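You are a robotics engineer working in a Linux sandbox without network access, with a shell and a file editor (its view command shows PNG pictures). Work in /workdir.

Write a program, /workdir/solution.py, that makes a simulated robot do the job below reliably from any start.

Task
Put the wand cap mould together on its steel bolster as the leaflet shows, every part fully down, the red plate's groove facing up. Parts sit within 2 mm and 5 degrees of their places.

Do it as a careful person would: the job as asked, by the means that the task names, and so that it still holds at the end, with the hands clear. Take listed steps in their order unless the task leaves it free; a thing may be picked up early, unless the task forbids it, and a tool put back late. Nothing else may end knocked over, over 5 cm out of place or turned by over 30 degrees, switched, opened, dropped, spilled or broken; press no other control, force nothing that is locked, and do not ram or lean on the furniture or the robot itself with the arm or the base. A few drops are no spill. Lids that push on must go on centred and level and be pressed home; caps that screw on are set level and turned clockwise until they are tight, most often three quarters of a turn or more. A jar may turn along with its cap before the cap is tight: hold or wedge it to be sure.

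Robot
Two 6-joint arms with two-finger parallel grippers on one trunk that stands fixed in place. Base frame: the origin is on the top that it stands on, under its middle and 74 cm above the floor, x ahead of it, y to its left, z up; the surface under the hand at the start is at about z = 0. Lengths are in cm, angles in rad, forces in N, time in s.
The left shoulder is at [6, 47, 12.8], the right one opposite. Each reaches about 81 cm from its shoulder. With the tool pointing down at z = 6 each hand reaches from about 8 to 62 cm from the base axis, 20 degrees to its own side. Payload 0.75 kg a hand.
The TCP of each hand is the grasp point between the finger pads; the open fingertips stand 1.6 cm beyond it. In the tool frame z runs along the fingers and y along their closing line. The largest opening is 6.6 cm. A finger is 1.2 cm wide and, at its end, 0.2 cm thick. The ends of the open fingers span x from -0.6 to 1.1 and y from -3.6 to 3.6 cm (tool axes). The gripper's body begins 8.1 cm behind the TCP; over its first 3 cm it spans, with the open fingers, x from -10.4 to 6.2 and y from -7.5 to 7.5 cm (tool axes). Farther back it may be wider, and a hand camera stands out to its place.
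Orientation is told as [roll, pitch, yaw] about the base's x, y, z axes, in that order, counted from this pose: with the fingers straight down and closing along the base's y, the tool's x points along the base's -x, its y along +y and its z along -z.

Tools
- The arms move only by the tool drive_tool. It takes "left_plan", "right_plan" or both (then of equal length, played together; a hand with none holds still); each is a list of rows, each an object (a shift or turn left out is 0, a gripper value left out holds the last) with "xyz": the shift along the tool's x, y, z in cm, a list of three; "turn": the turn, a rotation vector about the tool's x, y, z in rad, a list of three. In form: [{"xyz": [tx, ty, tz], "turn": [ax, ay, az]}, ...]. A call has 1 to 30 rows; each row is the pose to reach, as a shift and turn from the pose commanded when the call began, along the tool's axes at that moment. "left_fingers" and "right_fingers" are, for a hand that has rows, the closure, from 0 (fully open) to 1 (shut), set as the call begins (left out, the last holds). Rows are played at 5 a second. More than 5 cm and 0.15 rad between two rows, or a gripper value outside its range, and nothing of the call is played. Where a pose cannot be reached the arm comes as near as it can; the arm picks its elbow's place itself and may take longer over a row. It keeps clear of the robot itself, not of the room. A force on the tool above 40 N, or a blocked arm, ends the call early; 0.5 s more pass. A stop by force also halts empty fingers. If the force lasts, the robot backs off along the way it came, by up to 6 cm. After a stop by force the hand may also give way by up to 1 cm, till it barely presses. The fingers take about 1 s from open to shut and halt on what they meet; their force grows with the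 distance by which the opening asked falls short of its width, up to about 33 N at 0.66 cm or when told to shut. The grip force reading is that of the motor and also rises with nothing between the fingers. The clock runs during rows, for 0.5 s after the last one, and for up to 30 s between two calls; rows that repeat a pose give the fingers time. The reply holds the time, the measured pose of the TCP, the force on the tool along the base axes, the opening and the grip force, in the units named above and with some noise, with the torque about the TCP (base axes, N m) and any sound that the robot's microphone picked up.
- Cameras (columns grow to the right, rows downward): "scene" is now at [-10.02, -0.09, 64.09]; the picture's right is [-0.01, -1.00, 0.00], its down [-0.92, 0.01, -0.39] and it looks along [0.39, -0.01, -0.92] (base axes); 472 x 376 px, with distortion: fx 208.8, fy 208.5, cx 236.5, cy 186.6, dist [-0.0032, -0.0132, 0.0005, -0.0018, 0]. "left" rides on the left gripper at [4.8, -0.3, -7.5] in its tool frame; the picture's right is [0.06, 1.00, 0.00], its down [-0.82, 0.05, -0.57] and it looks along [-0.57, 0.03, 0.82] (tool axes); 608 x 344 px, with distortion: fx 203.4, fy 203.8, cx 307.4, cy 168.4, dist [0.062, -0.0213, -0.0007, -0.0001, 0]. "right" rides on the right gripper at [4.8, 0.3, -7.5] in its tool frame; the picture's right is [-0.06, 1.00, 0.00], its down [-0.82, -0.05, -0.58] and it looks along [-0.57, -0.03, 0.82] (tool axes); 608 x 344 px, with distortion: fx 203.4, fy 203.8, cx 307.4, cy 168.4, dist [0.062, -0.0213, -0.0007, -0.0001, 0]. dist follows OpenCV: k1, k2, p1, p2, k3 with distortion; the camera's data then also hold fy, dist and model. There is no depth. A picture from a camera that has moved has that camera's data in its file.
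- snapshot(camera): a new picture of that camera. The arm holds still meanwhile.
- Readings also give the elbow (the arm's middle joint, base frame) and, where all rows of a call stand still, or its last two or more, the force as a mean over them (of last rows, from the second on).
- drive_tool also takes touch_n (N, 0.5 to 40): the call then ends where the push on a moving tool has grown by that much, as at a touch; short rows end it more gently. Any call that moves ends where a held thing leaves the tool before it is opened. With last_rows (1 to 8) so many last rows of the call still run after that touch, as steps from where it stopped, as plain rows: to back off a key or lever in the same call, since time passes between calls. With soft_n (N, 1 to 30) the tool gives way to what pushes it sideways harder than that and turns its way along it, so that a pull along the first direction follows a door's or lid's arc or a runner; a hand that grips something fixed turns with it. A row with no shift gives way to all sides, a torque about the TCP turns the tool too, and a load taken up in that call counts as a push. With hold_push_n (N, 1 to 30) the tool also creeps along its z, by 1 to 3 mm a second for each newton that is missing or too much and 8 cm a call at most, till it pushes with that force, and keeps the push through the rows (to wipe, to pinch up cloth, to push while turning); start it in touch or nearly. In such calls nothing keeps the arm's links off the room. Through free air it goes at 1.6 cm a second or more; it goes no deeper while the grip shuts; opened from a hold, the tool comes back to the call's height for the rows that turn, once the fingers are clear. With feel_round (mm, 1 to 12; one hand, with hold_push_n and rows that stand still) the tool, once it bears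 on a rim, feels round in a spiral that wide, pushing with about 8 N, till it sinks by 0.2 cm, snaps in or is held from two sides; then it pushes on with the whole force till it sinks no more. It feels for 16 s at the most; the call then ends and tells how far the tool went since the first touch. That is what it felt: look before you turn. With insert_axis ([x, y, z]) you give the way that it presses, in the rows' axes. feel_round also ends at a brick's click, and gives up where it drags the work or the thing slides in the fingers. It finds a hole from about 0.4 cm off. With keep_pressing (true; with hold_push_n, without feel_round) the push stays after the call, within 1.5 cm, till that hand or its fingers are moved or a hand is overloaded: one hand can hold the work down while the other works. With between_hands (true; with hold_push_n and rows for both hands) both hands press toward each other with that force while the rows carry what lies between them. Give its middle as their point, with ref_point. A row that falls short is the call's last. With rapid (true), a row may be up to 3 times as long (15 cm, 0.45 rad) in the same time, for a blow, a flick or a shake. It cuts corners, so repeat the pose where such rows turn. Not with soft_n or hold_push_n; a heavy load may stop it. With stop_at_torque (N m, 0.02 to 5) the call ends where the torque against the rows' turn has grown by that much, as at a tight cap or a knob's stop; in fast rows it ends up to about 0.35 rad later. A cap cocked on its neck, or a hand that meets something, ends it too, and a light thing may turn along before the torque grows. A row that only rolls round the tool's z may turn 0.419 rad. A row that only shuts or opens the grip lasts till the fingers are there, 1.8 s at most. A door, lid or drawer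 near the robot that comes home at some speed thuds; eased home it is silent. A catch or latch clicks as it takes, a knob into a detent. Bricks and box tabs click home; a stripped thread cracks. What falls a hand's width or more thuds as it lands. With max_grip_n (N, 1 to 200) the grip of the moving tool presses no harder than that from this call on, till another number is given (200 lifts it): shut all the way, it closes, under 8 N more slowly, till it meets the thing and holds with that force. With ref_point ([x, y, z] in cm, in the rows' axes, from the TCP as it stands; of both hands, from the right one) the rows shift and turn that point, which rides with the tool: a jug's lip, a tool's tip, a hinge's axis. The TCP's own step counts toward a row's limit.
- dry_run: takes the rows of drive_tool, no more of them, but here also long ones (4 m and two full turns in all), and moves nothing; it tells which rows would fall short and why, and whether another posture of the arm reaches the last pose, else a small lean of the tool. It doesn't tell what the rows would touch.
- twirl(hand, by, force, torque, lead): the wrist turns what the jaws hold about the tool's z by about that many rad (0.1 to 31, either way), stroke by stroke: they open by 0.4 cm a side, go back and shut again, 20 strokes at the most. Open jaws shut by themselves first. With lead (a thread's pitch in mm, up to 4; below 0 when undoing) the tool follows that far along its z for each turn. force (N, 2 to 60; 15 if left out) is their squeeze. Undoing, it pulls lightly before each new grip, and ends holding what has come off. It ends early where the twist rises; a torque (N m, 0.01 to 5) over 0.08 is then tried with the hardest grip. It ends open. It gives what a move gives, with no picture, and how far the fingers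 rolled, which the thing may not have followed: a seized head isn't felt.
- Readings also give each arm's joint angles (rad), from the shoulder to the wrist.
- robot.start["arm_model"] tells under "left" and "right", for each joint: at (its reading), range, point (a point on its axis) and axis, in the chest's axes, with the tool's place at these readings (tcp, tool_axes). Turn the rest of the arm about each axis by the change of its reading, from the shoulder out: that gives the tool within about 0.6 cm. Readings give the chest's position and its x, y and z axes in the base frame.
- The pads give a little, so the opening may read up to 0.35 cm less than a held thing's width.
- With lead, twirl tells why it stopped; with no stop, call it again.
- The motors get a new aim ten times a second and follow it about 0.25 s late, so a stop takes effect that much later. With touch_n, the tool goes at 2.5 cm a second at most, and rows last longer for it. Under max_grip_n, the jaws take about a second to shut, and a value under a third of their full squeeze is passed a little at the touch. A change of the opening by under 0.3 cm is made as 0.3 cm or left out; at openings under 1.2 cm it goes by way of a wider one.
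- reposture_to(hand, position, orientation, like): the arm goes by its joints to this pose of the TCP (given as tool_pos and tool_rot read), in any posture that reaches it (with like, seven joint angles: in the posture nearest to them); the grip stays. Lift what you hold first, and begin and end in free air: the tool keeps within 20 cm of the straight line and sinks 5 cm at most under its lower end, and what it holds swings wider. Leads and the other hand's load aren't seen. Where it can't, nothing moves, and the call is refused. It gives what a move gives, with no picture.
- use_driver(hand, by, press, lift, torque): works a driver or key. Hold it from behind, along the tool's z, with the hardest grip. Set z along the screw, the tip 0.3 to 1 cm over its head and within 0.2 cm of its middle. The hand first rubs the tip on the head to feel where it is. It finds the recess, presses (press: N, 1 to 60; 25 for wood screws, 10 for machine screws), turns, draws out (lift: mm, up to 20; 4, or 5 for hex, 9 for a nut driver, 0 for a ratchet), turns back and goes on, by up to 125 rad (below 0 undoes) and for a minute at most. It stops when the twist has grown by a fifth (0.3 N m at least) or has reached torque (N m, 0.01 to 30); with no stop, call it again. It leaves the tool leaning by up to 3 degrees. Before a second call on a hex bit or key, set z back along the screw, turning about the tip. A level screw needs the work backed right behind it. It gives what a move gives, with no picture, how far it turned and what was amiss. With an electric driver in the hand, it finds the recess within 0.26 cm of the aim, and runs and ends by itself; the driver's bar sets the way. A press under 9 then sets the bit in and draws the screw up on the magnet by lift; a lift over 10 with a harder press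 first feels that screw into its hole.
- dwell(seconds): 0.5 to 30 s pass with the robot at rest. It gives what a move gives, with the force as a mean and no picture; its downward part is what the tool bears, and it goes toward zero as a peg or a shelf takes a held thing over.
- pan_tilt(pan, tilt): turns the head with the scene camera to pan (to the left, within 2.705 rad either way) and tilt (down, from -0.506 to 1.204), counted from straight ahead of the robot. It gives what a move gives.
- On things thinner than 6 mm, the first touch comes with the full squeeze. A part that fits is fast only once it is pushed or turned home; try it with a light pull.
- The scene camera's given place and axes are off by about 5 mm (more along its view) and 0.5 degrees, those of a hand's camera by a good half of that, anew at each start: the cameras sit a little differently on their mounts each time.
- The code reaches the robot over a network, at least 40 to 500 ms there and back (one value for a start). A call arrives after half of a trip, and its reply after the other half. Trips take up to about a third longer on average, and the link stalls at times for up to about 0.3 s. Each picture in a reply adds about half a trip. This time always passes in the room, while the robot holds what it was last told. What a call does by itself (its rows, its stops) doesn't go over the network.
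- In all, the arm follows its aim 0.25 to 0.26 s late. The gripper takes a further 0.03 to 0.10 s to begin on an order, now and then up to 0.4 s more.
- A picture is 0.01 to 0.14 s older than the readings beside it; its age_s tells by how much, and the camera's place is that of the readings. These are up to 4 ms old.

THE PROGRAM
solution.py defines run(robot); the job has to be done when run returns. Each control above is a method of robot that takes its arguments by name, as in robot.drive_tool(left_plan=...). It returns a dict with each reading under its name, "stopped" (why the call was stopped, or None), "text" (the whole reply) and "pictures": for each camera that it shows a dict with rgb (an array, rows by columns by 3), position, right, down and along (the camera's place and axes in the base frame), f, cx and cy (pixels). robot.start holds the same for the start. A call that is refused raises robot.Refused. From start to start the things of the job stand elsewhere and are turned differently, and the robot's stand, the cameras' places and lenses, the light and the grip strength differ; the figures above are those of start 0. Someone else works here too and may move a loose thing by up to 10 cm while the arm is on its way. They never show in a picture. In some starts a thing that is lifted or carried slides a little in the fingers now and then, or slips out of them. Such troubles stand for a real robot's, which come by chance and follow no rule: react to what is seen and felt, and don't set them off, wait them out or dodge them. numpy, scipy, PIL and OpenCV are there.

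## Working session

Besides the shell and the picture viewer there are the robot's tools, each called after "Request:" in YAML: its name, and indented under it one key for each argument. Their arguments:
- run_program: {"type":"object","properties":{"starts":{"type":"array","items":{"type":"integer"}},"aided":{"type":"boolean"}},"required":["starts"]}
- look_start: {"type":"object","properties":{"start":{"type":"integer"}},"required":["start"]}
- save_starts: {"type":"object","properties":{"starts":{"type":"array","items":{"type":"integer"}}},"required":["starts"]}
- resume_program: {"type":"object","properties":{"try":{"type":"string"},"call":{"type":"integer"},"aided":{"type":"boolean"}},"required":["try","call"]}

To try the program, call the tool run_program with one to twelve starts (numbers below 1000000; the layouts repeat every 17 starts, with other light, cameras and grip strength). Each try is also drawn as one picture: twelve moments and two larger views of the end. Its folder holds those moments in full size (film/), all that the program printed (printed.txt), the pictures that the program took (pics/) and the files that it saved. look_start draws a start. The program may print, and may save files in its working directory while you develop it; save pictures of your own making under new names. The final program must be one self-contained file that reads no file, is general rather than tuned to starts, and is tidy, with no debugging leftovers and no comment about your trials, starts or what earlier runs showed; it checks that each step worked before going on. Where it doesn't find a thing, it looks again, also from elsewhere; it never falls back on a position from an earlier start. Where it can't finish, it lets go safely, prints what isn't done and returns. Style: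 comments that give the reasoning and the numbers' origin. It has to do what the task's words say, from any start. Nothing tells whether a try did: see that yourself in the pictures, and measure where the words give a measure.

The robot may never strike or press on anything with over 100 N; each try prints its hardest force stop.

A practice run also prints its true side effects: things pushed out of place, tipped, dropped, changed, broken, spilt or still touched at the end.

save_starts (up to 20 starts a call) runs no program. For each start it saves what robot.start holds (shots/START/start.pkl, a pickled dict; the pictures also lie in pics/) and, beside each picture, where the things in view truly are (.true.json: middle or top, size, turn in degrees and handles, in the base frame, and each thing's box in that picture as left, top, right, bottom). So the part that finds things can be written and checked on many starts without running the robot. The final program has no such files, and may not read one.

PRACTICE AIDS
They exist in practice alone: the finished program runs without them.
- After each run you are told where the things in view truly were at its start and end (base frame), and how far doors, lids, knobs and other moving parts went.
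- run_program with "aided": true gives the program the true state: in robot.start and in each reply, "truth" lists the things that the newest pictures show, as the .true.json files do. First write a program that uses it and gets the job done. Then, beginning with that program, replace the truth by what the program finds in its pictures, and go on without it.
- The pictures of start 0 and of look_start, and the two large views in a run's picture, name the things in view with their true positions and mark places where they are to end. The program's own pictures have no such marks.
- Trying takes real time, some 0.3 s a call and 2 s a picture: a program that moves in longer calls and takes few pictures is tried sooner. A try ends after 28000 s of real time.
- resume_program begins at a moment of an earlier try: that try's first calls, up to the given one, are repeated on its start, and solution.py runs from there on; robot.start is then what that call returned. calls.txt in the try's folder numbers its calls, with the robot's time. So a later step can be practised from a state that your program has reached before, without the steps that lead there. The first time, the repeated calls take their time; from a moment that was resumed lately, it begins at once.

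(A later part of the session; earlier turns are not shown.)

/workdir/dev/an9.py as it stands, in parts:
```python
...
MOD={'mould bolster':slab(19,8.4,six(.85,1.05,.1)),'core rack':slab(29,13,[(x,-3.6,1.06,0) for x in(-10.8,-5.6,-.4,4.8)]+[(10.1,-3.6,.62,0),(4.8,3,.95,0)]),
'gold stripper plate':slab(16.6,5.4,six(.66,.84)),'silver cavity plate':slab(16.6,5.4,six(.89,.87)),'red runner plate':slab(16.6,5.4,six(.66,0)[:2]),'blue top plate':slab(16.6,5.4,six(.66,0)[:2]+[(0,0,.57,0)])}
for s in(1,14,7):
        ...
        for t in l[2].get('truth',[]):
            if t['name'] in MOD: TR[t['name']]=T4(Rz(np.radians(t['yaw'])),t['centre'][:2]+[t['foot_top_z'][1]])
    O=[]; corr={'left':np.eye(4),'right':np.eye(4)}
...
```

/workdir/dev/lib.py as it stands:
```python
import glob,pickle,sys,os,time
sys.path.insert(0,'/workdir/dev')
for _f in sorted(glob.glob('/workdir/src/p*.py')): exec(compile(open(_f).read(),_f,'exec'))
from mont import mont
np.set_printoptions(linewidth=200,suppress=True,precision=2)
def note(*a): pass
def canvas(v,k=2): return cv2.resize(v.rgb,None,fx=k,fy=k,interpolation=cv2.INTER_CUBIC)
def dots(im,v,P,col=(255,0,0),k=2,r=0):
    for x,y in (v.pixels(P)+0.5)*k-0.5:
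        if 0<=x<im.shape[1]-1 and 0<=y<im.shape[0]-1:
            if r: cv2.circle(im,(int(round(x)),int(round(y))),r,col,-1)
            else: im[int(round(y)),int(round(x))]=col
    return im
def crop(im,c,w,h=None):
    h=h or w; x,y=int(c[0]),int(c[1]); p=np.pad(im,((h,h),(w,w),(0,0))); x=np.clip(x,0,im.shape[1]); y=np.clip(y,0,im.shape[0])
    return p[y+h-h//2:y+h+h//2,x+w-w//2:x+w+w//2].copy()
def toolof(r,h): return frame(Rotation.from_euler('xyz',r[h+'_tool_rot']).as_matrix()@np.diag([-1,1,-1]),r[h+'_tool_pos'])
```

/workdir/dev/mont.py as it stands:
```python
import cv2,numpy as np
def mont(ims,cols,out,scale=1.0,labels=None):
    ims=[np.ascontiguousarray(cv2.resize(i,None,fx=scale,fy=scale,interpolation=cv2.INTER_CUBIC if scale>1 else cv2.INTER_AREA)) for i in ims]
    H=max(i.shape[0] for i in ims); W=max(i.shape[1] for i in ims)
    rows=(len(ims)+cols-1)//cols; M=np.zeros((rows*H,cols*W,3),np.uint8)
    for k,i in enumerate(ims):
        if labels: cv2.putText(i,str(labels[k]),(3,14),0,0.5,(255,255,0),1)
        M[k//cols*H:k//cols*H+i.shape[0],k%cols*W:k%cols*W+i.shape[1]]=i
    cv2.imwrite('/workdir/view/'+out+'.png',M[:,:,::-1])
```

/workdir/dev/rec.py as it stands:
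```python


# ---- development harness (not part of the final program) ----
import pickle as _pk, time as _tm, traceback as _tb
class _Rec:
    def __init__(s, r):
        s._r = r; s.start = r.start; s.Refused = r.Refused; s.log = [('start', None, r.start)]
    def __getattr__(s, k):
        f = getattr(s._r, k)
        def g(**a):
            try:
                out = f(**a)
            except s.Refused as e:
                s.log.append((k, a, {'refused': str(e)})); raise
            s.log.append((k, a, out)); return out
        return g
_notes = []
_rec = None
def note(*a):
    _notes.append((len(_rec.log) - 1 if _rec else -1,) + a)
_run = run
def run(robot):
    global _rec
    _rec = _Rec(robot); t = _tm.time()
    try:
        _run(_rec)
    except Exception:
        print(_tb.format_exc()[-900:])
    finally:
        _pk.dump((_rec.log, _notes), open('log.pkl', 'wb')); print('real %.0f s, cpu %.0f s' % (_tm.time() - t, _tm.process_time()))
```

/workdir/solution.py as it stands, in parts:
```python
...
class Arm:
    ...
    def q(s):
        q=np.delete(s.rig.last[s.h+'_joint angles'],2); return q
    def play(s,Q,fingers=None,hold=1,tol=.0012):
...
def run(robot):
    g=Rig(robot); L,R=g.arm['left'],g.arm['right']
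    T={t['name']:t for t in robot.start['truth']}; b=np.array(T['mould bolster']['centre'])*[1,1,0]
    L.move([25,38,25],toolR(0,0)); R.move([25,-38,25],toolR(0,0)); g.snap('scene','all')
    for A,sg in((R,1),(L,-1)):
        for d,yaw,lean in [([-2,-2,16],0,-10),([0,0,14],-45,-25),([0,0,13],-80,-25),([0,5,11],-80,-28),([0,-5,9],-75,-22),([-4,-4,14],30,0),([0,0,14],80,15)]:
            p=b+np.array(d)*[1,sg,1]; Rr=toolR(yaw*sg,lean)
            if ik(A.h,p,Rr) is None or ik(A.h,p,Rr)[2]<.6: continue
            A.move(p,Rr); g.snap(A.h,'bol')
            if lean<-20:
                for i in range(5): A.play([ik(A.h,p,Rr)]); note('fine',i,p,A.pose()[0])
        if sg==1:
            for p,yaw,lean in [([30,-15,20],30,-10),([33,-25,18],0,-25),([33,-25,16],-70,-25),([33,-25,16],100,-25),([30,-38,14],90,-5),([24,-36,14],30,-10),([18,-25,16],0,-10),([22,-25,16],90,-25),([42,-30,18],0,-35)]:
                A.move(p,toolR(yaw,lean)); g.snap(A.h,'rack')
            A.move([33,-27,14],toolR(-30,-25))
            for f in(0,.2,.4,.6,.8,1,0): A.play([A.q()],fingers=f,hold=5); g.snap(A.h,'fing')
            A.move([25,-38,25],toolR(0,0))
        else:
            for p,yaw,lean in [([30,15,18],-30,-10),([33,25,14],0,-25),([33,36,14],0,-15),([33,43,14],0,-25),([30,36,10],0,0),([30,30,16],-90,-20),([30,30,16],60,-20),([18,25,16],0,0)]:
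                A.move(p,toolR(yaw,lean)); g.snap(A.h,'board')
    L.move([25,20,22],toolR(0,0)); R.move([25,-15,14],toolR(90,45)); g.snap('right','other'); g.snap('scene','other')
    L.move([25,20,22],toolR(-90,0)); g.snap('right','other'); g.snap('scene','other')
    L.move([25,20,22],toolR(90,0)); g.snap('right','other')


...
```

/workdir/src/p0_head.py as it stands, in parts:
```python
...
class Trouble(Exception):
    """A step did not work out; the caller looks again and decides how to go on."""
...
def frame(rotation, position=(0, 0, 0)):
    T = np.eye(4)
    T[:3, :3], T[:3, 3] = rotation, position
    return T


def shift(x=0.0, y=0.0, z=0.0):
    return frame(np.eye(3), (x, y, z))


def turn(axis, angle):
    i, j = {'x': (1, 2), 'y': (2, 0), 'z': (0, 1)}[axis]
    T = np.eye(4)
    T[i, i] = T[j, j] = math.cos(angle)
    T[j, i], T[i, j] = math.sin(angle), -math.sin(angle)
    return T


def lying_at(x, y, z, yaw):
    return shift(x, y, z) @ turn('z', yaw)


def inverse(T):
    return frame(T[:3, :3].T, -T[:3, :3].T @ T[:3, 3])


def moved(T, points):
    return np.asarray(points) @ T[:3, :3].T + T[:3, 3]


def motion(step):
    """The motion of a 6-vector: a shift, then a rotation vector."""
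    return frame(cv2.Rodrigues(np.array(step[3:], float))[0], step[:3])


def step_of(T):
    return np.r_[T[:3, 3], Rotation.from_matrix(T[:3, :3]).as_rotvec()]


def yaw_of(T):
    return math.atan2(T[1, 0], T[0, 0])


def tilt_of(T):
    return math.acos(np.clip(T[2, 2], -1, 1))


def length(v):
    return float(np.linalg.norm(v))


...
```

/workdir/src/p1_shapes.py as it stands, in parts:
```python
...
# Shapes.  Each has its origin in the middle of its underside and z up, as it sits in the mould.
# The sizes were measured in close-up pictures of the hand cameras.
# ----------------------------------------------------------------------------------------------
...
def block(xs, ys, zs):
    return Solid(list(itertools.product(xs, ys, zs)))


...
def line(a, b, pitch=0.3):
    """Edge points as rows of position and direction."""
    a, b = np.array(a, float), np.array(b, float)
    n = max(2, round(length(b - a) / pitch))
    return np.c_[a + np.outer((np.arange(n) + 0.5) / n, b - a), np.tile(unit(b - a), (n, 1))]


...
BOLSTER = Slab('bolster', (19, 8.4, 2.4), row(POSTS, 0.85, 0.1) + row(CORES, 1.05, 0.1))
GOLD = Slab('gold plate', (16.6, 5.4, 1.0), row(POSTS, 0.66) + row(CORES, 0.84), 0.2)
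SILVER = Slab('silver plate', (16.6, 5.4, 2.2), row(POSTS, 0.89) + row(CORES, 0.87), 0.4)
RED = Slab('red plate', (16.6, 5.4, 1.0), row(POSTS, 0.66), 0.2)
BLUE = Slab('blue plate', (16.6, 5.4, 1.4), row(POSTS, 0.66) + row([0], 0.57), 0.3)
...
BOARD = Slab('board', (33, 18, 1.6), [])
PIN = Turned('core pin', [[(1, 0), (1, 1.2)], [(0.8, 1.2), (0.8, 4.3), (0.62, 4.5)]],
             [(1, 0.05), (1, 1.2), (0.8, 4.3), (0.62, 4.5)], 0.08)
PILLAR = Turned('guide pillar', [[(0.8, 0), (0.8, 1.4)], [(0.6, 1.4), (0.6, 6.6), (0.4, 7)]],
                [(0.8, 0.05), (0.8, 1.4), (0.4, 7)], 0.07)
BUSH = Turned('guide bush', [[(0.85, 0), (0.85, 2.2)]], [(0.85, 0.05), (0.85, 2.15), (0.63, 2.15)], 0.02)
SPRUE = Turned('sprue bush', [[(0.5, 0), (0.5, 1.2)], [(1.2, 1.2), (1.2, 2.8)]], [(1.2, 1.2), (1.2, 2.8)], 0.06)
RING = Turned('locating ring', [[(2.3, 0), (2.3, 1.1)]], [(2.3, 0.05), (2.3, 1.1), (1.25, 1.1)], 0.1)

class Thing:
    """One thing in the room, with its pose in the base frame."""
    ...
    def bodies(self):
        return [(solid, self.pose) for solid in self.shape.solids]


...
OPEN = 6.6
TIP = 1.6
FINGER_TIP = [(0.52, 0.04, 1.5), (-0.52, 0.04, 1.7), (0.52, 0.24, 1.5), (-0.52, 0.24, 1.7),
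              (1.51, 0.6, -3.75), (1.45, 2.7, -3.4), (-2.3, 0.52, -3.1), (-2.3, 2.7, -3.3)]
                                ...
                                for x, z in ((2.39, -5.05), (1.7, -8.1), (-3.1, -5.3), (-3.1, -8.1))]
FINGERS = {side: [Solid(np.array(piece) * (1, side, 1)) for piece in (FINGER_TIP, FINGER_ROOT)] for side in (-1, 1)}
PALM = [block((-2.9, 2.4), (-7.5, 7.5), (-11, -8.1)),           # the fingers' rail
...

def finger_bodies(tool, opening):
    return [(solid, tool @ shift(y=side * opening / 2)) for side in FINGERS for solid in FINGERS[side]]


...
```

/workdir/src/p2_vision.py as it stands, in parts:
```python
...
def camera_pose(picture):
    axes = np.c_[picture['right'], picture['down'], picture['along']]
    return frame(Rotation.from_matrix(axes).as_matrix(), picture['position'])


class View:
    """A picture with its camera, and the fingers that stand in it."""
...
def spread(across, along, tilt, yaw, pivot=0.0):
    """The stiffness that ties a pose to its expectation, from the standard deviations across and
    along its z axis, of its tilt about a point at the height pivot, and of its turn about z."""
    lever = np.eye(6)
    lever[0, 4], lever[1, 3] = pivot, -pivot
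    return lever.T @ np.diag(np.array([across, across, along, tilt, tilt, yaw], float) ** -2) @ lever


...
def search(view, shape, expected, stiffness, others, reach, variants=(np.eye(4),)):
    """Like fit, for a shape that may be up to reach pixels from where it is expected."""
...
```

View /workdir/view/a.png

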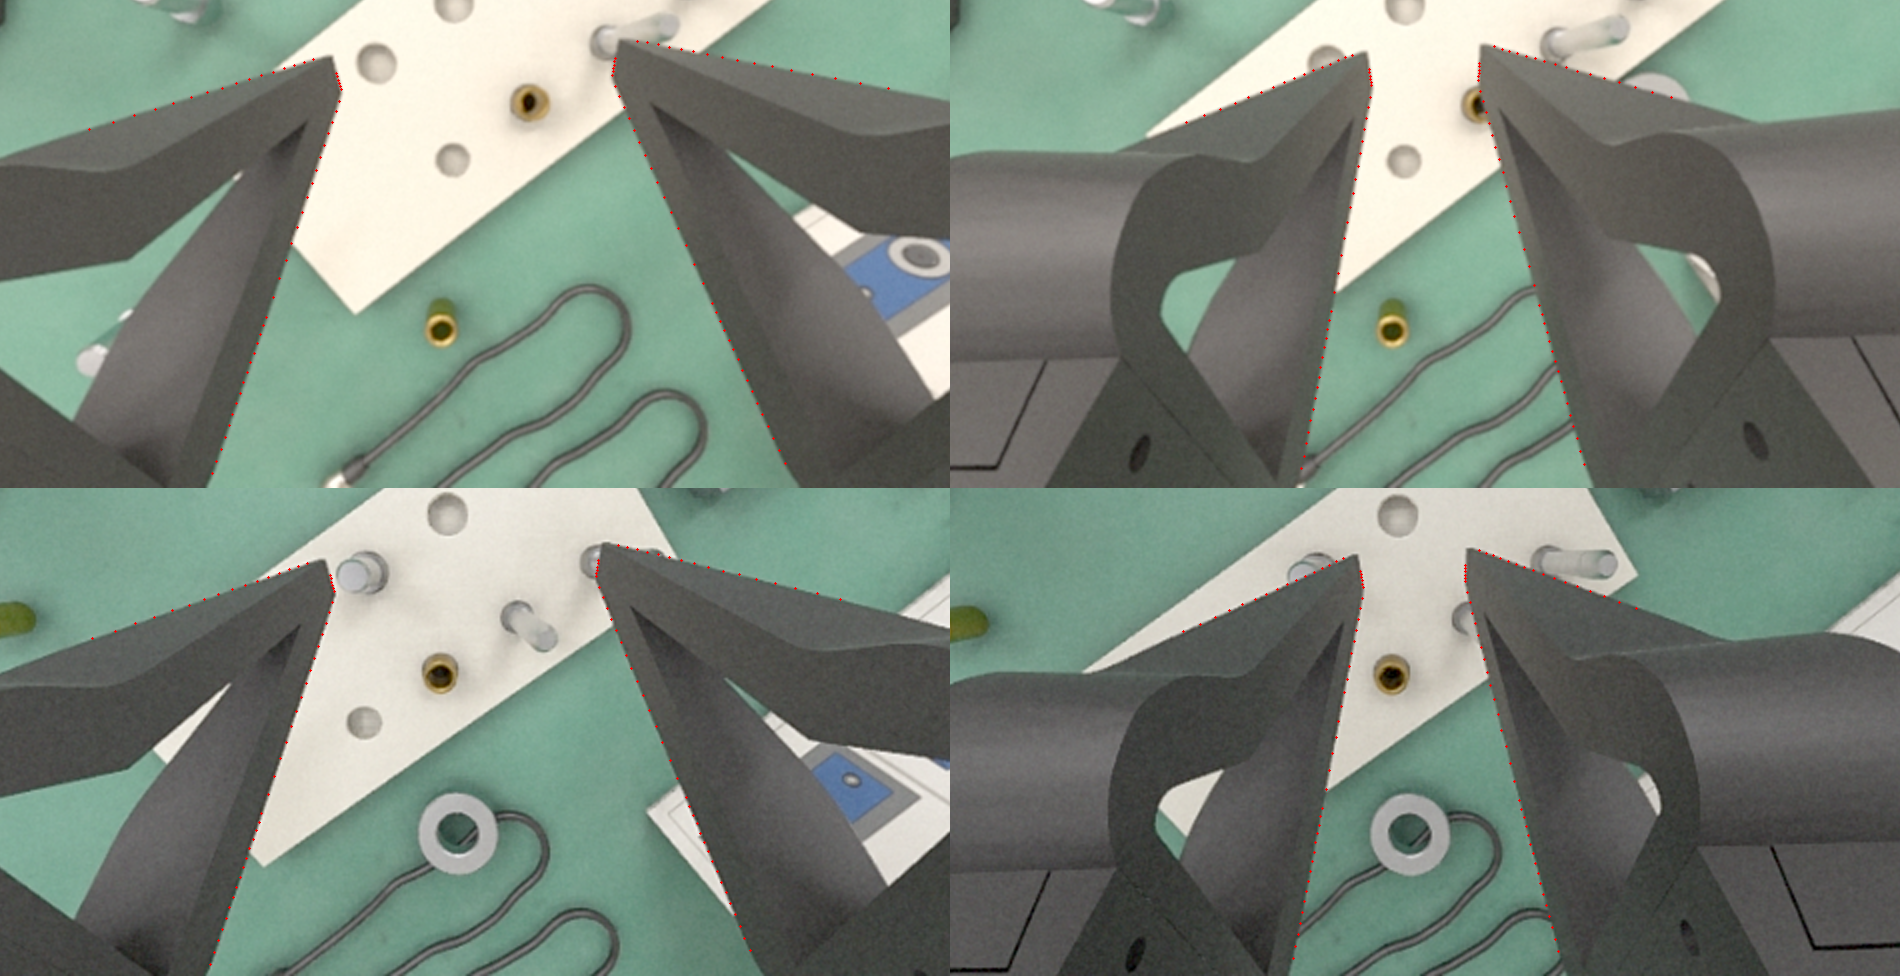

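```bash
cd /workdir/src; python - <<'E'
s=open('p1_shapes.py').read()
a=s.index("FINGER_TIP = ["); b=s.index("FINGERS = {")
s=s[:a]+'''FINGER_TIP = [(0.98, 0.02, 1.6), (-0.11, 0.02, 1.68), (0.96, 0.23, 1.44), (-0.11, 0.23, 1.68),
              (1.95, 0.55, -3.6), (1.95, 2.39, -3.53), (-1.84, 0.5, -3.17), (-1.84, 2.39, -3.2)]
FINGER_ROOT = [(x, y, z) for y in (0.65, 2.8) for x, z in
               ((1.95, -3.6), (2.6, -4.3), (2.9, -5.2), (2.2, -8.1), (-2.7, -8.1), (-2.6, -5.33), (-1.84, -3.2))]
'''+s[b:]
s=s.replace('''def finger_bodies(''','''class FingerEdges:
    """The edges of the open fingers that stand out against the table in the hand's own camera."""
    solids = []
    LINES = [((0.99, 0.29, 1.29), (1.75, 1.96, -2.54)), ((0.43, 0.02, 1.68), (-0.01, 0.02, 1.68)),
             ((-0.2, 0.04, 1.44), (-1.84, 0.5, -3.17)), ((-1.84, 0.5, -3.17), (-2.51, 0.68, -5.11))]

    def edges(self, eye):
        ends = np.array(self.LINES) + (0, OPEN / 2, 0)
        return np.vstack([line(*(pair * (1, side, 1)), 0.15) for pair in ends for side in (-1, 1)])


def finger_bodies(''')
open('p1_shapes.py','w').write(s)
E
cat > p3_arm.py <<'E'
# ----------------------------------------------------------------------------------------------
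# The arms
# ----------------------------------------------------------------------------------------------

# Links and joint ranges as in robot.start["arm_model"]: waist, shoulder, elbow, forearm roll,
# wrist pitch, tool roll.  The upper arm is bent by BEND at the elbow.  The ranges leave room
# for the calibration and the joints' lag, and keep away from the stretched elbow and wrist.
UPPER_ARM, FOREARM, HAND, BEND = 30.594, 30.0, 20.0, 0.1974
LOWEST = np.array([-2.8, -1.6, 0.5, -2.0, 0.25, -2.93])
HIGHEST = np.array([2.8, 1.14, 2.95, 2.0, 2.12, 2.93])
DOWN = frame(np.diag([-1.0, 1.0, -1.0]))        # the tool's axes at roll = pitch = yaw = 0

# The joints are springs with friction.  Measured from commands against readings: stiffness in
# N m / rad, half the dead band in rad, and how far the arm's own weight pulls each joint, in rad
# for each kg m that it bears.
STIFFNESS = np.array([100, 115, 200, 33, 67, 60])
DEAD_BAND = np.array([0.003, 0.010, 0.007, 0.003, 0.004, 0.004])
DEAD_BAND_GROWTH = np.array([0, 0.013, 0.002, 0, 0, 0])
DROOP = np.array([0, 0.032, 0, 0.05, 0.05, 0])
# How far each kind of error may be expected to go: the joints' zeros (rad), the give of shoulder,
# elbow and wrist that the motors do not see (rad / kg m), the arm's foot, and the camera's mount.
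ERROR_SIZES = np.array([0.04] * 6 + [0.03, 0.06, 0.2] + [0.3] * 3 + [0.01] * 3 + [0.03] * 3 + [0.004] * 3)


def tool_at(x, y, z, yaw=0.0, lean=0.0):
    """A tool pose; a positive lean puts the wrist toward the hand camera's side."""
    return lying_at(x, y, z, yaw) @ turn('y', -lean) @ DOWN


def twists_about(T):
    """The six small motions along and about the axes of T, as rows (velocity at the origin, spin)."""
    axes = T[:3, :3].T
    return np.block([[axes, np.zeros((3, 3))], [np.cross(T[:3, 3], axes), axes]])


class Arm:
    """One arm: its kinematics, its calibration, and a driver that makes up for the joints' lag."""

    def __init__(self, robot, side):
        self.robot, self.side = robot, side
        self.mirror = -1 if side == 'left' else 1
        self.shoulder = shift(6, -47 * self.mirror, 12.8)
        self.errors = np.zeros(len(ERROR_SIZES))
        self.load = 0.0
        self.read(robot.start)
        picture = robot.start['pictures'][side]
        self.told_mount = inverse(self.chain(self.q)[-1]) @ camera_pose(picture)
        self.mount = self.told_mount
        self.find_mount(picture)
        # For each joint: the estimated offset of its command and its dead band, and their covariance.
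        self.slack = np.c_[np.zeros(6), DEAD_BAND]
        self.doubt = np.array([np.diag([0.005, 0.002]) ** 2] * 6)
        self.heading = np.zeros(6)
        self.aim = self.q.copy()

    def find_mount(self, picture):
        """The camera sits some millimetres off its nominal place; the open fingers show by how much."""
        found = search(View(picture, self.told_mount), FingerEdges(), np.eye(4), spread(0.3, 0.3, 0.003, 0.003, -7.5),
                       (), 22, [shift(z=z) for z in (-0.5, 0, 0.5)])
        self.mount_found = found.support > 0.85
        if self.mount_found:
            self.mount = inverse(found.pose) @ self.told_mount

    # Kinematics

    def chain(self, q):
        """The frames of the six joints and of the tool, for ideal links."""
        waist = self.shoulder @ turn('z', self.mirror * q[0])
        upper = waist @ turn('y', q[1] + BEND)
        elbow = upper @ shift(z=UPPER_ARM) @ turn('y', q[2] - BEND)
        forearm = elbow @ shift(z=FOREARM) @ turn('z', self.mirror * q[3])
        wrist = forearm @ turn('y', q[4])
        tool = wrist @ shift(z=HAND) @ turn('z', self.mirror * q[5])
        return waist, upper, elbow, forearm, wrist, tool

    def unchain(self, tool):
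        """The joint angles that put the ideal tool there, or as near as the stretched arm gets."""
        x, y, z = tool[:3, 3] - tool[:3, 2] * HAND - self.shoulder[:3, 3]
        cosine = (x * x + y * y + z * z - UPPER_ARM ** 2 - FOREARM ** 2) / (2 * UPPER_ARM * FOREARM)
        waist, knee = math.atan2(y, x), math.acos(min(1.0, max(-1.0, cosine)))
        upper = math.atan2(math.hypot(x, y), z) - math.atan2(FOREARM * math.sin(knee), UPPER_ARM + FOREARM * math.cos(knee))
        M = (turn('z', waist) @ turn('y', upper + knee))[:3, :3].T @ tool[:3, :3]
        return np.array([self.mirror * waist, upper - BEND, knee + BEND, self.mirror * math.atan2(M[1, 2], M[0, 2]),
                         math.acos(min(1.0, max(-1.0, M[2, 2]))), self.mirror * math.atan2(M[2, 1], -M[2, 0])])

    def moments(self, q, load):
        """The kg m that gravity puts on each joint: of the arm's own weight, and of the load."""
        upper, fore = math.sin(q[1] + BEND), math.sin(q[1] + q[2])
        hand = fore * math.cos(q[4]) + math.cos(q[1] + q[2]) * math.sin(q[4]) * math.cos(q[3])
        roll, pitch = fore * math.sin(q[4]) * -math.sin(q[3]), hand
        own = np.array([0, 0.63 * upper + 0.35 * fore + 0.09 * hand, 0.35 * fore + 0.09 * hand, 0.09 * roll, 0.09 * pitch, 0])
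        return own, load * np.array([0, 0.31 * upper + 0.3 * fore + 0.21 * hand, 0.3 * fore + 0.21 * hand, 0.21 * roll, 0.21 * pitch, 0])

    def true_angles(self, q, load):
        angles = q + self.errors[:6]
        angles[[1, 2, 4]] += self.errors[6:9] * sum(self.moments(q, load))[[1, 2, 4]]
        return angles

    def foot(self):
        return self.shoulder @ motion(self.errors[9:15]) @ inverse(self.shoulder)

    def tool(self, q=None):
        """Where the tool truly is at these readings."""
        return self.foot() @ self.chain(self.true_angles(self.q if q is None else q, self.load))[-1]

    def angles_for(self, tool, load=None):
        """The readings at which the tool truly is there."""
        load = self.load if load is None else load
        q = wanted = self.unchain(inverse(self.foot()) @ tool)
        for _ in range(2):
            q = q + wanted - self.true_angles(q, load)
        return q

    def joint_twists(self, frames):
        spins = np.array([T[:3, k] for T, k in zip(frames, (2, 1, 1, 2, 1, 2))])
        spins[[0, 3, 5]] *= self.mirror
        return np.c_[np.cross([T[:3, 3] for T in frames], spins), spins]

    def camera(self, q, load):
        """Where the camera truly is, and the twist that each of the errors gives it."""
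        frames = self.foot() @ self.chain(self.true_angles(q, load))
        tips = frames[-1] @ shift(z=TIP)
        joints = self.joint_twists(frames)
        give = joints[[1, 2, 4]] * sum(self.moments(q, load))[[1, 2, 4], None]
        pose = tips @ motion(self.errors[15:]) @ shift(z=-TIP) @ self.mount
        return pose, np.vstack([joints, give, twists_about(self.shoulder), twists_about(tips)])

    def look(self):
        picture = self.robot.snapshot(camera=self.side)['pictures'][self.side]
        if not self.mount_found and self.opening > OPEN - 0.05:
            self.find_mount(picture)
        self.q = self.unchain(camera_pose(picture) @ inverse(self.told_mount))
        note('look', self.side, self.q, self.load, self.opening, self.errors.copy(), self.mount)
        return View(picture, self.camera(self.q, self.load)[0], finger_bodies(self.tool(), self.opening))

    # Driving

    def read(self, reply):
        rotation = Rotation.from_euler('xyz', reply[self.side + '_tool_rot']).as_matrix()
        self.q = self.unchain(frame(rotation, reply[self.side + '_tool_pos']) @ DOWN)
        self.opening = reply[self.side + '_gripper_width']

    def lag(self, q, heading):
        """How far the command has to lead each joint at q to move it along its heading."""
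        own, load = self.moments(q, self.load)
        band = self.slack[:, 1] + DEAD_BAND_GROWTH * np.abs(own + load)
        return self.slack[:, 0] + heading * band - DROOP * own - 9.8 * load / STIFFNESS

    def send(self, aims, **options):
        """Plays the commanded joint angles as rows, in steps of under 5 cm and 0.15 rad."""
        rows, last = [], self.aim
        for aim in aims:
            step = step_of(inverse(self.chain(last)[-1]) @ self.chain(aim)[-1])
            count = int(max(length(step[:3]) / 4.5, length(step[3:]) / 0.13)) + 1
            rows += list(np.linspace(last, aim, count + 1)[1:])
            last = aim
        for k in range(0, len(rows), 30):
            back = inverse(self.chain(self.aim)[-1])
            steps = [step_of(back @ self.chain(row)[-1]).tolist() for row in rows[k:k + 30]]
            plan = [{'xyz': step[:3], 'turn': step[3:]} for step in steps]
            reply = self.robot.drive_tool(**{self.side + '_plan': plan}, **options)
            self.read(reply)
            self.aim = rows[k:k + 30][-1]
            short = [str(reply[key]) for key in reply if 'out of reach' in key]
            if reply['stopped'] or short:
                # The robot has dropped the rest of the rows and commands about where it stands.
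                self.aim, self.heading = self.q.copy(), np.zeros(6)
                self.doubt[:, 0, 0] += 0.005 ** 2
                raise Trouble(f"the {self.side} arm was stopped: {reply['stopped'] or short[0]}")

    def follow(self, path, free=True):
        """Takes the joints along a path of readings.  A joint that need not move keeps its command,
        so that friction holds it.  In free air, what a joint misses corrects the model of its lag."""
        start, at, aims = self.q, self.q, []
        used = np.zeros(6, bool)
        for goal in path:
            moves = np.abs(goal - at) > 0.0007
            heading = np.where(moves, np.sign(goal - at), self.heading)
            if not aims and (heading != self.heading).any():
                aims.append(np.where(moves, at + self.lag(at, 0.8 * heading), self.aim))    # takes up the slack
            self.heading, at, used = heading, np.where(moves, goal, at), used | moves
            aims.append(np.where(used, at + self.lag(at, heading), self.aim))
        self.send(aims + aims[-1:])
        note('follow', self.side, start, at, self.q, self.aim, self.heading, self.slack.copy(), self.load, free)
        travel = np.abs(self.q - start)
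        for j in np.flatnonzero(used & free):
            miss = at[j] - self.q[j] + 0.001 * self.heading[j] * (travel[j] < 0.0004)
            self.doubt[j] += np.diag([0.0007 ** 2 + min(0.01 * travel.max(), 0.003) ** 2, 0.0002 ** 2])
            H = np.array([1, self.heading[j]])
            gain = self.doubt[j] @ H / (H @ self.doubt[j] @ H + min(0.0015 + 0.02 * travel[j], 0.004) ** 2)
            self.slack[j] += gain * np.clip(miss, -0.015, 0.015)
            self.doubt[j] -= np.outer(gain, H @ self.doubt[j])

    def straight(self, tool, pitch=1.0):
        """The joint path that takes the tool straight there, slowing down toward the end."""
        here = self.tool()
        step = step_of(inverse(here) @ tool)
        count = int(max(length(step[:3]) / pitch, length(step[3:]) / 0.05)) + 2
        return [self.angles_for(here @ motion(step * math.sin(t))) for t in np.linspace(0, math.pi / 2, count + 1)[1:]]

    def move(self, tool, pitch=1.0, free=True):
        self.follow(self.straight(tool, pitch), free)

    def set_fingers(self, opening, **options):
        rows = 3 + round(4 * abs(opening - self.opening) / OPEN)
        self.send([self.aim] * rows, **{self.side + '_fingers': float(np.clip(1 - opening / OPEN, 0, 1))}, **options)

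    def velocities(self, point):
        """How each joint moves a point (base frame) of the hand, and turns the hand."""
        twists = self.joint_twists(self.foot() @ self.chain(self.true_angles(self.q, self.load)))
        return np.c_[twists[:, :3] + np.cross(twists[:, 3:], point), twists[:, 3:]]


E
cat > p4_world.py <<'E'
# ----------------------------------------------------------------------------------------------
# Calibration
# ----------------------------------------------------------------------------------------------

class Calibration:
    """Finds the arms' errors and the places of the flat things that best explain all sightings."""

    def __init__(self, arms):
        self.arms, self.sightings = list(arms), []
        self.marks = {}         # thing -> the Thing that stands for it where it lay when it was sighted

    def count(self, arm):
        return sum(sighting[0] is arm for sighting in self.sightings)

    def add(self, arm, view, thing, found):
        mark = self.marks.setdefault(thing, Thing(thing.shape, thing.pose))
        # No single picture is trusted beyond 0.3 mm and 0.1 degrees: the model is no better.
        covariance = np.linalg.inv(found.information + 1e-3 * np.eye(6)) + np.diag([0.03] * 3 + [0.002] * 3) ** 2
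        self.sightings.append((arm, arm.q, arm.load, mark, inverse(view.pose) @ found.pose, np.linalg.inv(covariance)))

    def forget(self, thing):
        self.marks.pop(thing, None)

    def solve(self):
        marks = list(dict.fromkeys(sighting[3] for sighting in self.sightings))
        n = len(ERROR_SIZES)
        first = n * len(self.arms)
        for _ in range(3):
            H = np.diag(np.r_[np.tile(ERROR_SIZES, len(self.arms)), np.tile([1.0, 1.0, 0.05], len(marks))] ** -2)
            g = np.r_[np.concatenate([-arm.errors / ERROR_SIZES ** 2 for arm in self.arms]), np.zeros(3 * len(marks))]
            for k, (arm, q, load, mark, seen, weight) in enumerate(self.sightings):
                camera, twists = arm.camera(q, load)
                pose = camera @ seen
                miss = step_of(inverse(pose) @ mark.pose)
                J = np.zeros((6, len(g)))
                a, m = n * self.arms.index(arm), first + 3 * marks.index(mark)
                J[:3, a:a + n] = ((twists[:, :3] + np.cross(twists[:, 3:], pose[:3, 3])) @ pose[:3, :3]).T
                J[3:, a:a + n] = (twists[:, 3:] @ pose[:3, :3]).T
                J[[0, 1, 5], [m, m + 1, m + 2]] = -1
                weight = weight / math.sqrt(1 + miss @ weight @ miss / 12)      # a wrong fit must not rule
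                H += J.T @ weight @ J
                g += J.T @ weight @ miss
            step = np.linalg.solve(H, g)
            for k, arm in enumerate(self.arms):
                arm.errors += step[n * k:n * k + n]
            for mark, (x, y, yaw) in zip(marks, step[first:].reshape(-1, 3)):
                mark.pose = mark.pose @ lying_at(x, y, 0, yaw)
        for thing, mark in self.marks.items():
            thing.pose = mark.pose


E
cat > /workdir/dev/x4.py <<'E'
SHAPES={'mould bolster':BOLSTER,'gold stripper plate':GOLD,'silver cavity plate':SILVER,'red runner plate':RED,'blue top plate':BLUE,'core pin':PIN,'guide pillar':PILLAR,'guide bush':BUSH,'sprue bush':SPRUE,'locating ring':RING,'plate board':BOARD}
def sweep(arm,tool):
    q1=arm.angles_for(tool); n=int(max(np.abs(q1-arm.q).max()/.09,length(tool[:3,3]-arm.tool()[:3,3])/2.5))+3
    arm.follow([arm.q+(q1-arm.q)*(1-math.cos(t))/2 for t in np.linspace(0,math.pi,n+1)[1:]])
def settle(arm,tool,point,tag=''):
    goal=moved(tool,point)
    for k in range(10):
        here=arm.tool(); p=moved(here,point); e=goal-p; rot=Rotation.from_matrix(tool[:3,:3]@here[:3,:3].T).as_rotvec()
        note('settle',tag,k,e,rot)
        if length(e[:2])<.03 and abs(e[2])<.25 and length(rot)<1.2*DEG: return
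        V=arm.velocities(p)[3:]; W=np.array([1/.01,1/.01,1/.5,1/.02,1/.02,1/.005])
        d=np.linalg.lstsq((V*W).T,np.r_[e,rot]*W,rcond=None)[0]; left=np.r_[e,rot]-d@V
        if abs(left[2])>.22 or length(left[3:])>.9*DEG: arm.follow([arm.angles_for(tool)])
        else: arm.follow([arm.q+np.r_[0,0,0,d]])
def run(robot):
    arms={h:Arm(robot,h) for h in('left','right')}; L,R=arms['left'],arms['right']; cal=Calibration(arms.values())
    sweep(L,tool_at(25,38,25)); sweep(R,tool_at(25,-38,25))
    tr=robot.snapshot(camera='scene')['truth']
    things=[Thing(SHAPES[t['name']],lying_at(*t['centre'][:2],t['foot_top_z'][0],t['yaw']*DEG)) for t in tr if t['name'] in SHAPES]
    get=lambda s:[t for t in things if t.shape is s]
    bol=get(BOLSTER)[0]; b=bol.pose[:3,3].copy(); B0=bol.pose.copy()
    def others(t): return [x for o in things if o is not t for x in o.bodies()]
    def sight(arm):
        v=arm.look(); n=cal.count(arm)
        f=search(v,BOLSTER,bol.pose,spread(2,2,.1,.1),others(bol),45 if n<2 else 20,[lying_at(0,0,z,a*DEG) for z in(-1,0,1) for a in(-4,0,4)] if n<3 else [np.eye(4)])
        print('cal %.2f %d'%(f.support,f.count),(step_of(inverse(bol.pose)@f.pose)*[1,1,1,57,57,57]).round(2))
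        if f.support>.7: cal.add(arm,v,bol,f); cal.solve()
    for A,sg in((L,-1),(R,1)):
        for d,yaw,lean in [([-2,-2,16],0,-10),([0,0,14],-45,-25),([0,0,13],-80,-25),([0,-5,11],-75,-22),([-4,-4,14],30,0),([-3,-10,14],80,0),([-10,-8,15],0,5)]:
            sweep(A,tool_at(*(b+np.array(d)*[1,sg,1]),yaw*sg*DEG,lean*DEG)); sight(A)
        if A is L: sweep(L,tool_at(25,38,25))
    D=bol.pose@inverse(B0); print('gauge',step_of(inverse(B0)@bol.pose))
    for t in things:
        if t is not bol: t.pose=D@t.pose
    PINCH=np.array([.4,0,.9])
    def place(arm,t,h,lean,yaw0,yaw1,seat,rim,wid):
        sh=t.shape; p=t.pose[:3,3]; G=lambda p,yaw:tool_at(*(p+[0,0,h]),yaw*DEG,lean*DEG)@shift(*-PINCH)
        arm.set_fingers(OPEN); sweep(arm,shift(z=13-h)@G(p,yaw0)); arm.move(shift(z=4)@G(p,yaw0),1.5)
        v=arm.look(); f=search(v,sh,t.pose,spread(.6,.15,.004,.05),others(t),14); note('fit','pre',sh.name,f.pose,f.support)
        print(sh.name,'pre %.2f %d'%(f.support,f.count),(f.pose[:3,3]-p).round(2)); t.pose=f.pose; p=f.pose[:3,3]
        g=G(p,yaw0 if sh.round else (yaw_of(f.pose)/DEG-yaw0+90)%180-90+yaw0)
        arm.move(g,.7); settle(arm,g,PINCH,'grasp'); v=arm.look(); f=fit([v],sh,t.pose,spread(.2,.15,.004,.05),others(t)); note('fit','at',sh.name,f.pose,f.support)
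        print('  at %.2f'%f.support,(f.pose[:3,3]-p).round(2))
        arm.set_fingers(0); H=inverse(arm.tool())@f.pose; print('  width',arm.opening)
        def inhand(tag):
            v=arm.look(); f=fit([v],sh,arm.tool()@H,spread(.15,.15,.03,.03,h),others(t)); note('fit',tag,sh.name,f.pose,f.support)
            print('  %s %.2f'%(tag,f.support),(step_of(inverse(arm.tool()@H@shift(z=h))@f.pose@shift(z=h))*[1,1,1,57,57,57]).round(2),arm.opening); return v,f
        inhand('shut'); arm.load=sh.mass; arm.move(shift(z=3)@g,.5); inhand('lift'); arm.move(shift(z=11)@g,1.5)
        S=bol.pose@shift(*seat); tg=lambda S,z:lying_at(*(S[:3,3]+[0,0,z]),yaw_of(t.pose)+(yaw1-yaw0)*DEG if sh.round else yaw_of(S)+math.pi*round((yaw_of(t.pose)+(yaw1-yaw0)*DEG-yaw_of(S))/math.pi))@inverse(H)
        sweep(arm,tg(S,11-seat[2])); arm.move(tg(S,rim-seat[2]+1.0),1.); settle(arm,tg(S,rim-seat[2]+1.0),H[:3,3],'hover')
        v,f=inhand('hover'); H=inverse(arm.tool())@f.pose; t.pose0=t.pose; keep=t.pose; t.pose=f.pose
        fb=fit([v],BOLSTER,bol.pose,spread(.15,.3,.005,.005),others(bol)); t.pose=keep
        print('  bol %.2f %d'%(fb.support,fb.count),(step_of(inverse(bol.pose)@fb.pose)*[1,1,1,57,57,57]).round(2)); S=fb.pose@shift(*seat)
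        arm.move(tg(S,rim-seat[2]+.3),.3); settle(arm,tg(S,rim-seat[2]+.3),H[:3,3],'entry')
        def rep(tag): x=inverse(S)@arm.tool()@H; print('  ',tag,x[:3,3].round(2),'tilt %.1f'%(tilt_of(x)/DEG))
        rep('entry'); arm.look(); V=arm.velocities(moved(arm.tool(),H[:3,3]))[1]
        arm.follow([arm.q+np.array([0,1,0,0,0,0])*-z/V[2] for z in(.2,.4,.6,.8)],False); rep('in'); arm.look()
        low=max(0,(3.3 if sh is BUSH else 0)-1.9)
        arm.move(tg(S,low-.2),.3,False); rep('down'); inhand('down')
        arm.load=0; arm.set_fingers(min(OPEN,arm.opening+1.2)); rep('open'); t.pose=S@turn('z',0); arm.look()
        arm.move(shift(z=4)@arm.tool(),.7); v=arm.look(); f=fit([v],sh,t.pose,spread(.15,.3,.02,.02),others(t)); note('fit','end',sh.name,f.pose,f.support)
        print('  end %.2f'%f.support,(step_of(inverse(t.pose)@f.pose)*[1,1,1,57,57,57]).round(2)); arm.move(shift(z=15-arm.tool()[2,3])@arm.tool(),1.5)
    P=get(PILLAR)
    place(R,P[0],6.2,-25,-10,-70,(-6.8,0,1.0),2.4,1.2)
    pins=sorted(get(PIN),key=lambda t:length(t.pose[:2,3]-[20,-20]))
    place(R,pins[0],3.6,-25,90,-70,(-3.9,0,1.2),2.4,1.6)
    place(R,pins[1],3.6,-10,90,-70,(1.3,0,1.2),2.4,1.6)
    place(R,P[1],6.2,0,-10,-70,(6.8,0,1.0),2.4,1.2)
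    sweep(R,tool_at(25,-38,25))
    place(L,get(GOLD)[0],1.0,10,0,-90,(0,0,2.4),8.0,5.4)
E
cat > /workdir/dev/build.py <<'E'
import sys,glob,re
mode=sys.argv[1]
parts=[open(f).read() for f in sorted(glob.glob('/workdir/src/p*.py'))]
s=''.join(parts)
if mode=='final':
    s=re.sub(r'^ *note\(.*\)\n','',s,flags=re.M)
else:
    for f in sys.argv[2:]: s+='\n\n'+open('/workdir/dev/'+f+'.py').read()
    s+=open('/workdir/dev/rec.py').read()
open('/workdir/solution.py','w').write(s.rstrip()+'\n'); compile(s,'solution.py','exec'); print(s.count('\n'),'lines')
E
cd /workdir; python dev/build.py dev x4; cat > /tmp/a.py <<'E'
exec(open('/workdir/dev/lib.py').read())
class Rb: start=pickle.load(open('shots/0/start.pkl','rb'))
for h in('left','right'):
    a=Arm(Rb,h); print(a.q,Rb.start[h+'_joint angles'],a.mount_found,step_of(a.mount)-step_of(a.told_mount))
    q=np.array([.8,.4,1.2,.5,1.3,.3]); a.errors=np.random.randn(21)*ERROR_SIZES; print(np.abs(a.angles_for(a.tool(q))-q).max()*1000)
    a.errors*=0; a.q=q; V=a.velocities(a.tool()[:3,3]); print(-V[:,2]/100,a.moments(q,1)[1])
print(repr(Rb.start['pictures']['left']['position'].tolist()),Rb.start['pictures']['left']['right'].tolist())
E
python /tmp/a.py
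```

```text
810 lines
[ 0.71  0.13  1.44 -0.    1.58  0.71] [0.71, 0.136, 0.0, 1.435, 0.0, 1.585, 0.709] True [ 0.27  0.28  0.26 -0.    0.   -0.  ]
0.03285927800733557
[-0.    0.52  0.35 -0.09  0.04 -0.  ] [ 0.    0.53  0.35 -0.1   0.05  0.  ]
[0.9  0.28 1.24 0.   1.64 0.9 ] [0.901, 0.278, 0.0, 1.237, 0.002, 1.639, 0.899] True [-0.29  0.04  0.01 -0.   -0.    0.  ]
0.0003178982168616784
[-0.    0.52  0.35 -0.09  0.04 -0.  ] [ 0.    0.53  0.35 -0.1   0.05  0.  ]
[31.44, 20.67, 29.28] [-0.0597, 0.9982, 0.0105]
```

Request:
run_program:
  starts: [0]
  aided: true

```text
start 0: the program ran to its end; ended at 245 s after 136 calls; force stops 0; side effects: none; picture: runs/006_start0/film.png
truly, at the start (base frame, cm): mould bolster middle [32.4, 2.9, 1.2], turned -89.0 degrees; gold stripper plate middle [34.8, 36.0, 2.1], turned 0.0 degrees; silver cavity plate middle [22.6, -4.7, 1.1], turned -97.0 degrees; red runner plate middle [34.8, 44.5, 2.1], turned 0.0 degrees; blue top plate middle [34.8, 27.5, 2.3], turned 0.0 degrees; core pin middle [15.6, -8.9, 2.3], turned -10.0 degrees; core pin middle [43.0, -14.4, 2.3], turned 23.0 degrees; core pin middle [8.6, -27.7, 2.3], turned -112.0 degrees; core pin middle [18.3, -22.5, 2.3], turned -127.0 degrees; guide pillar middle [36.8, -14.5, 4.1], turned -90.0 degrees; guide bush middle [36.8, -24.9, 1.7], turned -90.0 degrees; guide pillar middle [36.8, -19.7, 4.1], turned -90.0 degrees; guide bush middle [41.8, 3.5, 1.1], turned 3.0 degrees; sprue bush middle [24.1, -36.6, 1.4], turned -138.0 degrees; locating ring middle [37.7, -45.0, 0.6], turned -167.0 degrees; plate board middle [34.8, 31.7, 0.8], turned -90.0 degrees
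truly, at the end (base frame, cm): mould bolster middle [32.4, 2.9, 1.2], turned -89.0 degrees; gold stripper plate middle [34.8, 36.0, 2.1], turned 0.0 degrees; silver cavity plate middle [22.6, -4.7, 1.1], turned -97.0 degrees; red runner plate middle [34.8, 44.5, 2.1], turned 0.0 degrees; blue top plate middle [34.8, 27.5, 2.3], turned 0.0 degrees; core pin middle [15.6, -8.9, 2.3], turned -10.0 degrees; core pin middle [43.0, -14.4, 2.3], turned 23.0 degrees; core pin middle [8.6, -27.7, 2.3], turned -112.0 degrees; core pin middle [32.3, 6.8, 3.1], turned 72.0 degrees; guide pillar middle [32.2, 9.7, 4.3], turned -148.0 degrees; guide bush middle [36.8, -24.9, 1.7], turned -90.0 degrees; guide pillar middle [36.8, -19.7, 4.1], turned -90.0 degrees; guide bush middle [41.8, 3.5, 1.1], turned 3.0 degrees; sprue bush middle [24.1, -36.6, 1.4], turned -138.0 degrees; locating ring middle [37.7, -45.0, 0.6], turned -167.0 degrees; plate board middle [34.8, 31.7, 0.8], turned -90.0 degrees
.00 134 [ 0.04 -0.13  0.01  0.39  0.22  0.02]
cal 1.00 155 [-0.67  0.18  0.02  0.08  0.64 -0.13]
cal 1.00 157 [-0.1   0.05  0.03  0.07 -0.02 -0.06]
cal 1.00 182 [ 0.09  0.02 -0.02 -0.07  0.    0.06]
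cal 1.00 122 [ 0.02  0.02 -0.02 -0.34 -0.1   0.02]
cal 1.00 127 [ 0.14  0.    0.    0.02 -0.08  0.03]
cal 1.00 175 [0.06 0.08 0.04 0.12 0.25 0.05]
cal 0.99 110 [-0.02 -0.08  0.    0.22 -0.13  0.01]
gauge [ 0.1201295  -0.0909123   0.          0.          0.          0.00677744]
guide pillar pre 0.58 40 [-0.03  0.07  0.05]
  at 0.71 [-0.02  0.   -0.02]
  width 1.08
  shut 1.00 [-0.13  0.02  0.   -0.15  0.58 -0.  ] 1.08
  lift 0.96 [-0.13  0.02  0.02 -0.24  0.55 -0.  ] 1.08
  hover 1.00 [-0.1   0.    0.04 -1.61 -0.82 -0.  ] 1.08
  bol 1.00 83 [ 0.04  0.04  0.01  0.02 -0.07  0.04]
   entry [-0.08  0.07  1.93] tilt 0.5
   in [-0.   -0.03  1.49] tilt 0.4
   down [-0.27 -0.29  0.11] tilt 0.5
  down 1.00 [-0.01 -0.04  0.03  0.03 -0.01 -0.  ] 1.08
   open [-0.22 -0.24  0.1 ] tilt 0.4
  end 1.00 [-0.    0.02 -0.06 -0.13 -0.02 -0.  ]
core pin pre 0.90 71 [-0.15  0.22 -0.02]
  at 0.73 [-0.    0.02 -0.09]
  width 1.5
  shut 0.85 [-0.06 -0.04  0.03  0.22 -0.74 -0.  ] 1.5
  lift 0.92 [-0.08 -0.03 -0.01  0.66  0.82  0.  ] 1.5
  hover 0.85 [-0.1  -0.05  0.03  0.03  0.83  0.  ] 1.5
  bol 1.00 98 [ 0.02  0.01 -0.    0.03 -0.16  0.07]
   entry [0.02 0.02 1.66] tilt 0.4
   in [ 0.08 -0.05  0.9 ] tilt 0.2
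   down [-0.13 -0.15  0.13] tilt 0.4
  down 0.52 [ 0.01  0.01  0.    1.03 -0.07 -0.  ] 1.5
   open [-0.18 -0.09  0.1 ] tilt 0.4
  end 0.70 [-0.02 -0.03  0.01 -0.19 -0.03 -0.  ]
    place(R,pins[1],3.6,-10,90,-70,(1.3,0,1.2),2.4,1.6)
    ~~~~~^^^^^^^^^^^^^^^^^^^^^^^^^^^^^^^^^^^^^^^^^^^^^^
  File "solution.py", line 748, in place
    arm.set_fingers(OPEN); sweep(arm,shift(z=13-h)@G(p,yaw0)); arm.move(shift(z=4)@G(p,yaw0),1.5)
                           ~~~~~^^^^^^^^^^^^^^^^^^^^^^^^^^^^^
  File "solution.py", line 714, in sweep
    arm.follow([arm.q+(q1-arm.q)*(1-math.cos(t))/2 for t in np.linspace(0,math.pi,n+1)[1:]])
    ~~~~~~~~~~^^^^^^^^^^^^^^^^^^^^^^^^^^^^^^^^^^^^^^^^^^^^^^^^^^^^^^^^^^^^^^^^^^^^^^^^^^^^^^
  File "solution.py", line 627, in follow
    self.send(aims + aims[-1:])
    ~~~~~~~~~^^^^^^^^^^^^^^^^^^
  File "solution.py", line 613, in send
    raise Trouble(f"the {self.side} arm was stopped: {reply['stopped'] or short[0]}")
<run_path>.Trouble: the right arm was stopped: row 8 (row 8: the arm would meet the robot's body; short by 0.4 cm and 0.07 rad)

real 152 s, cpu 4 s
```

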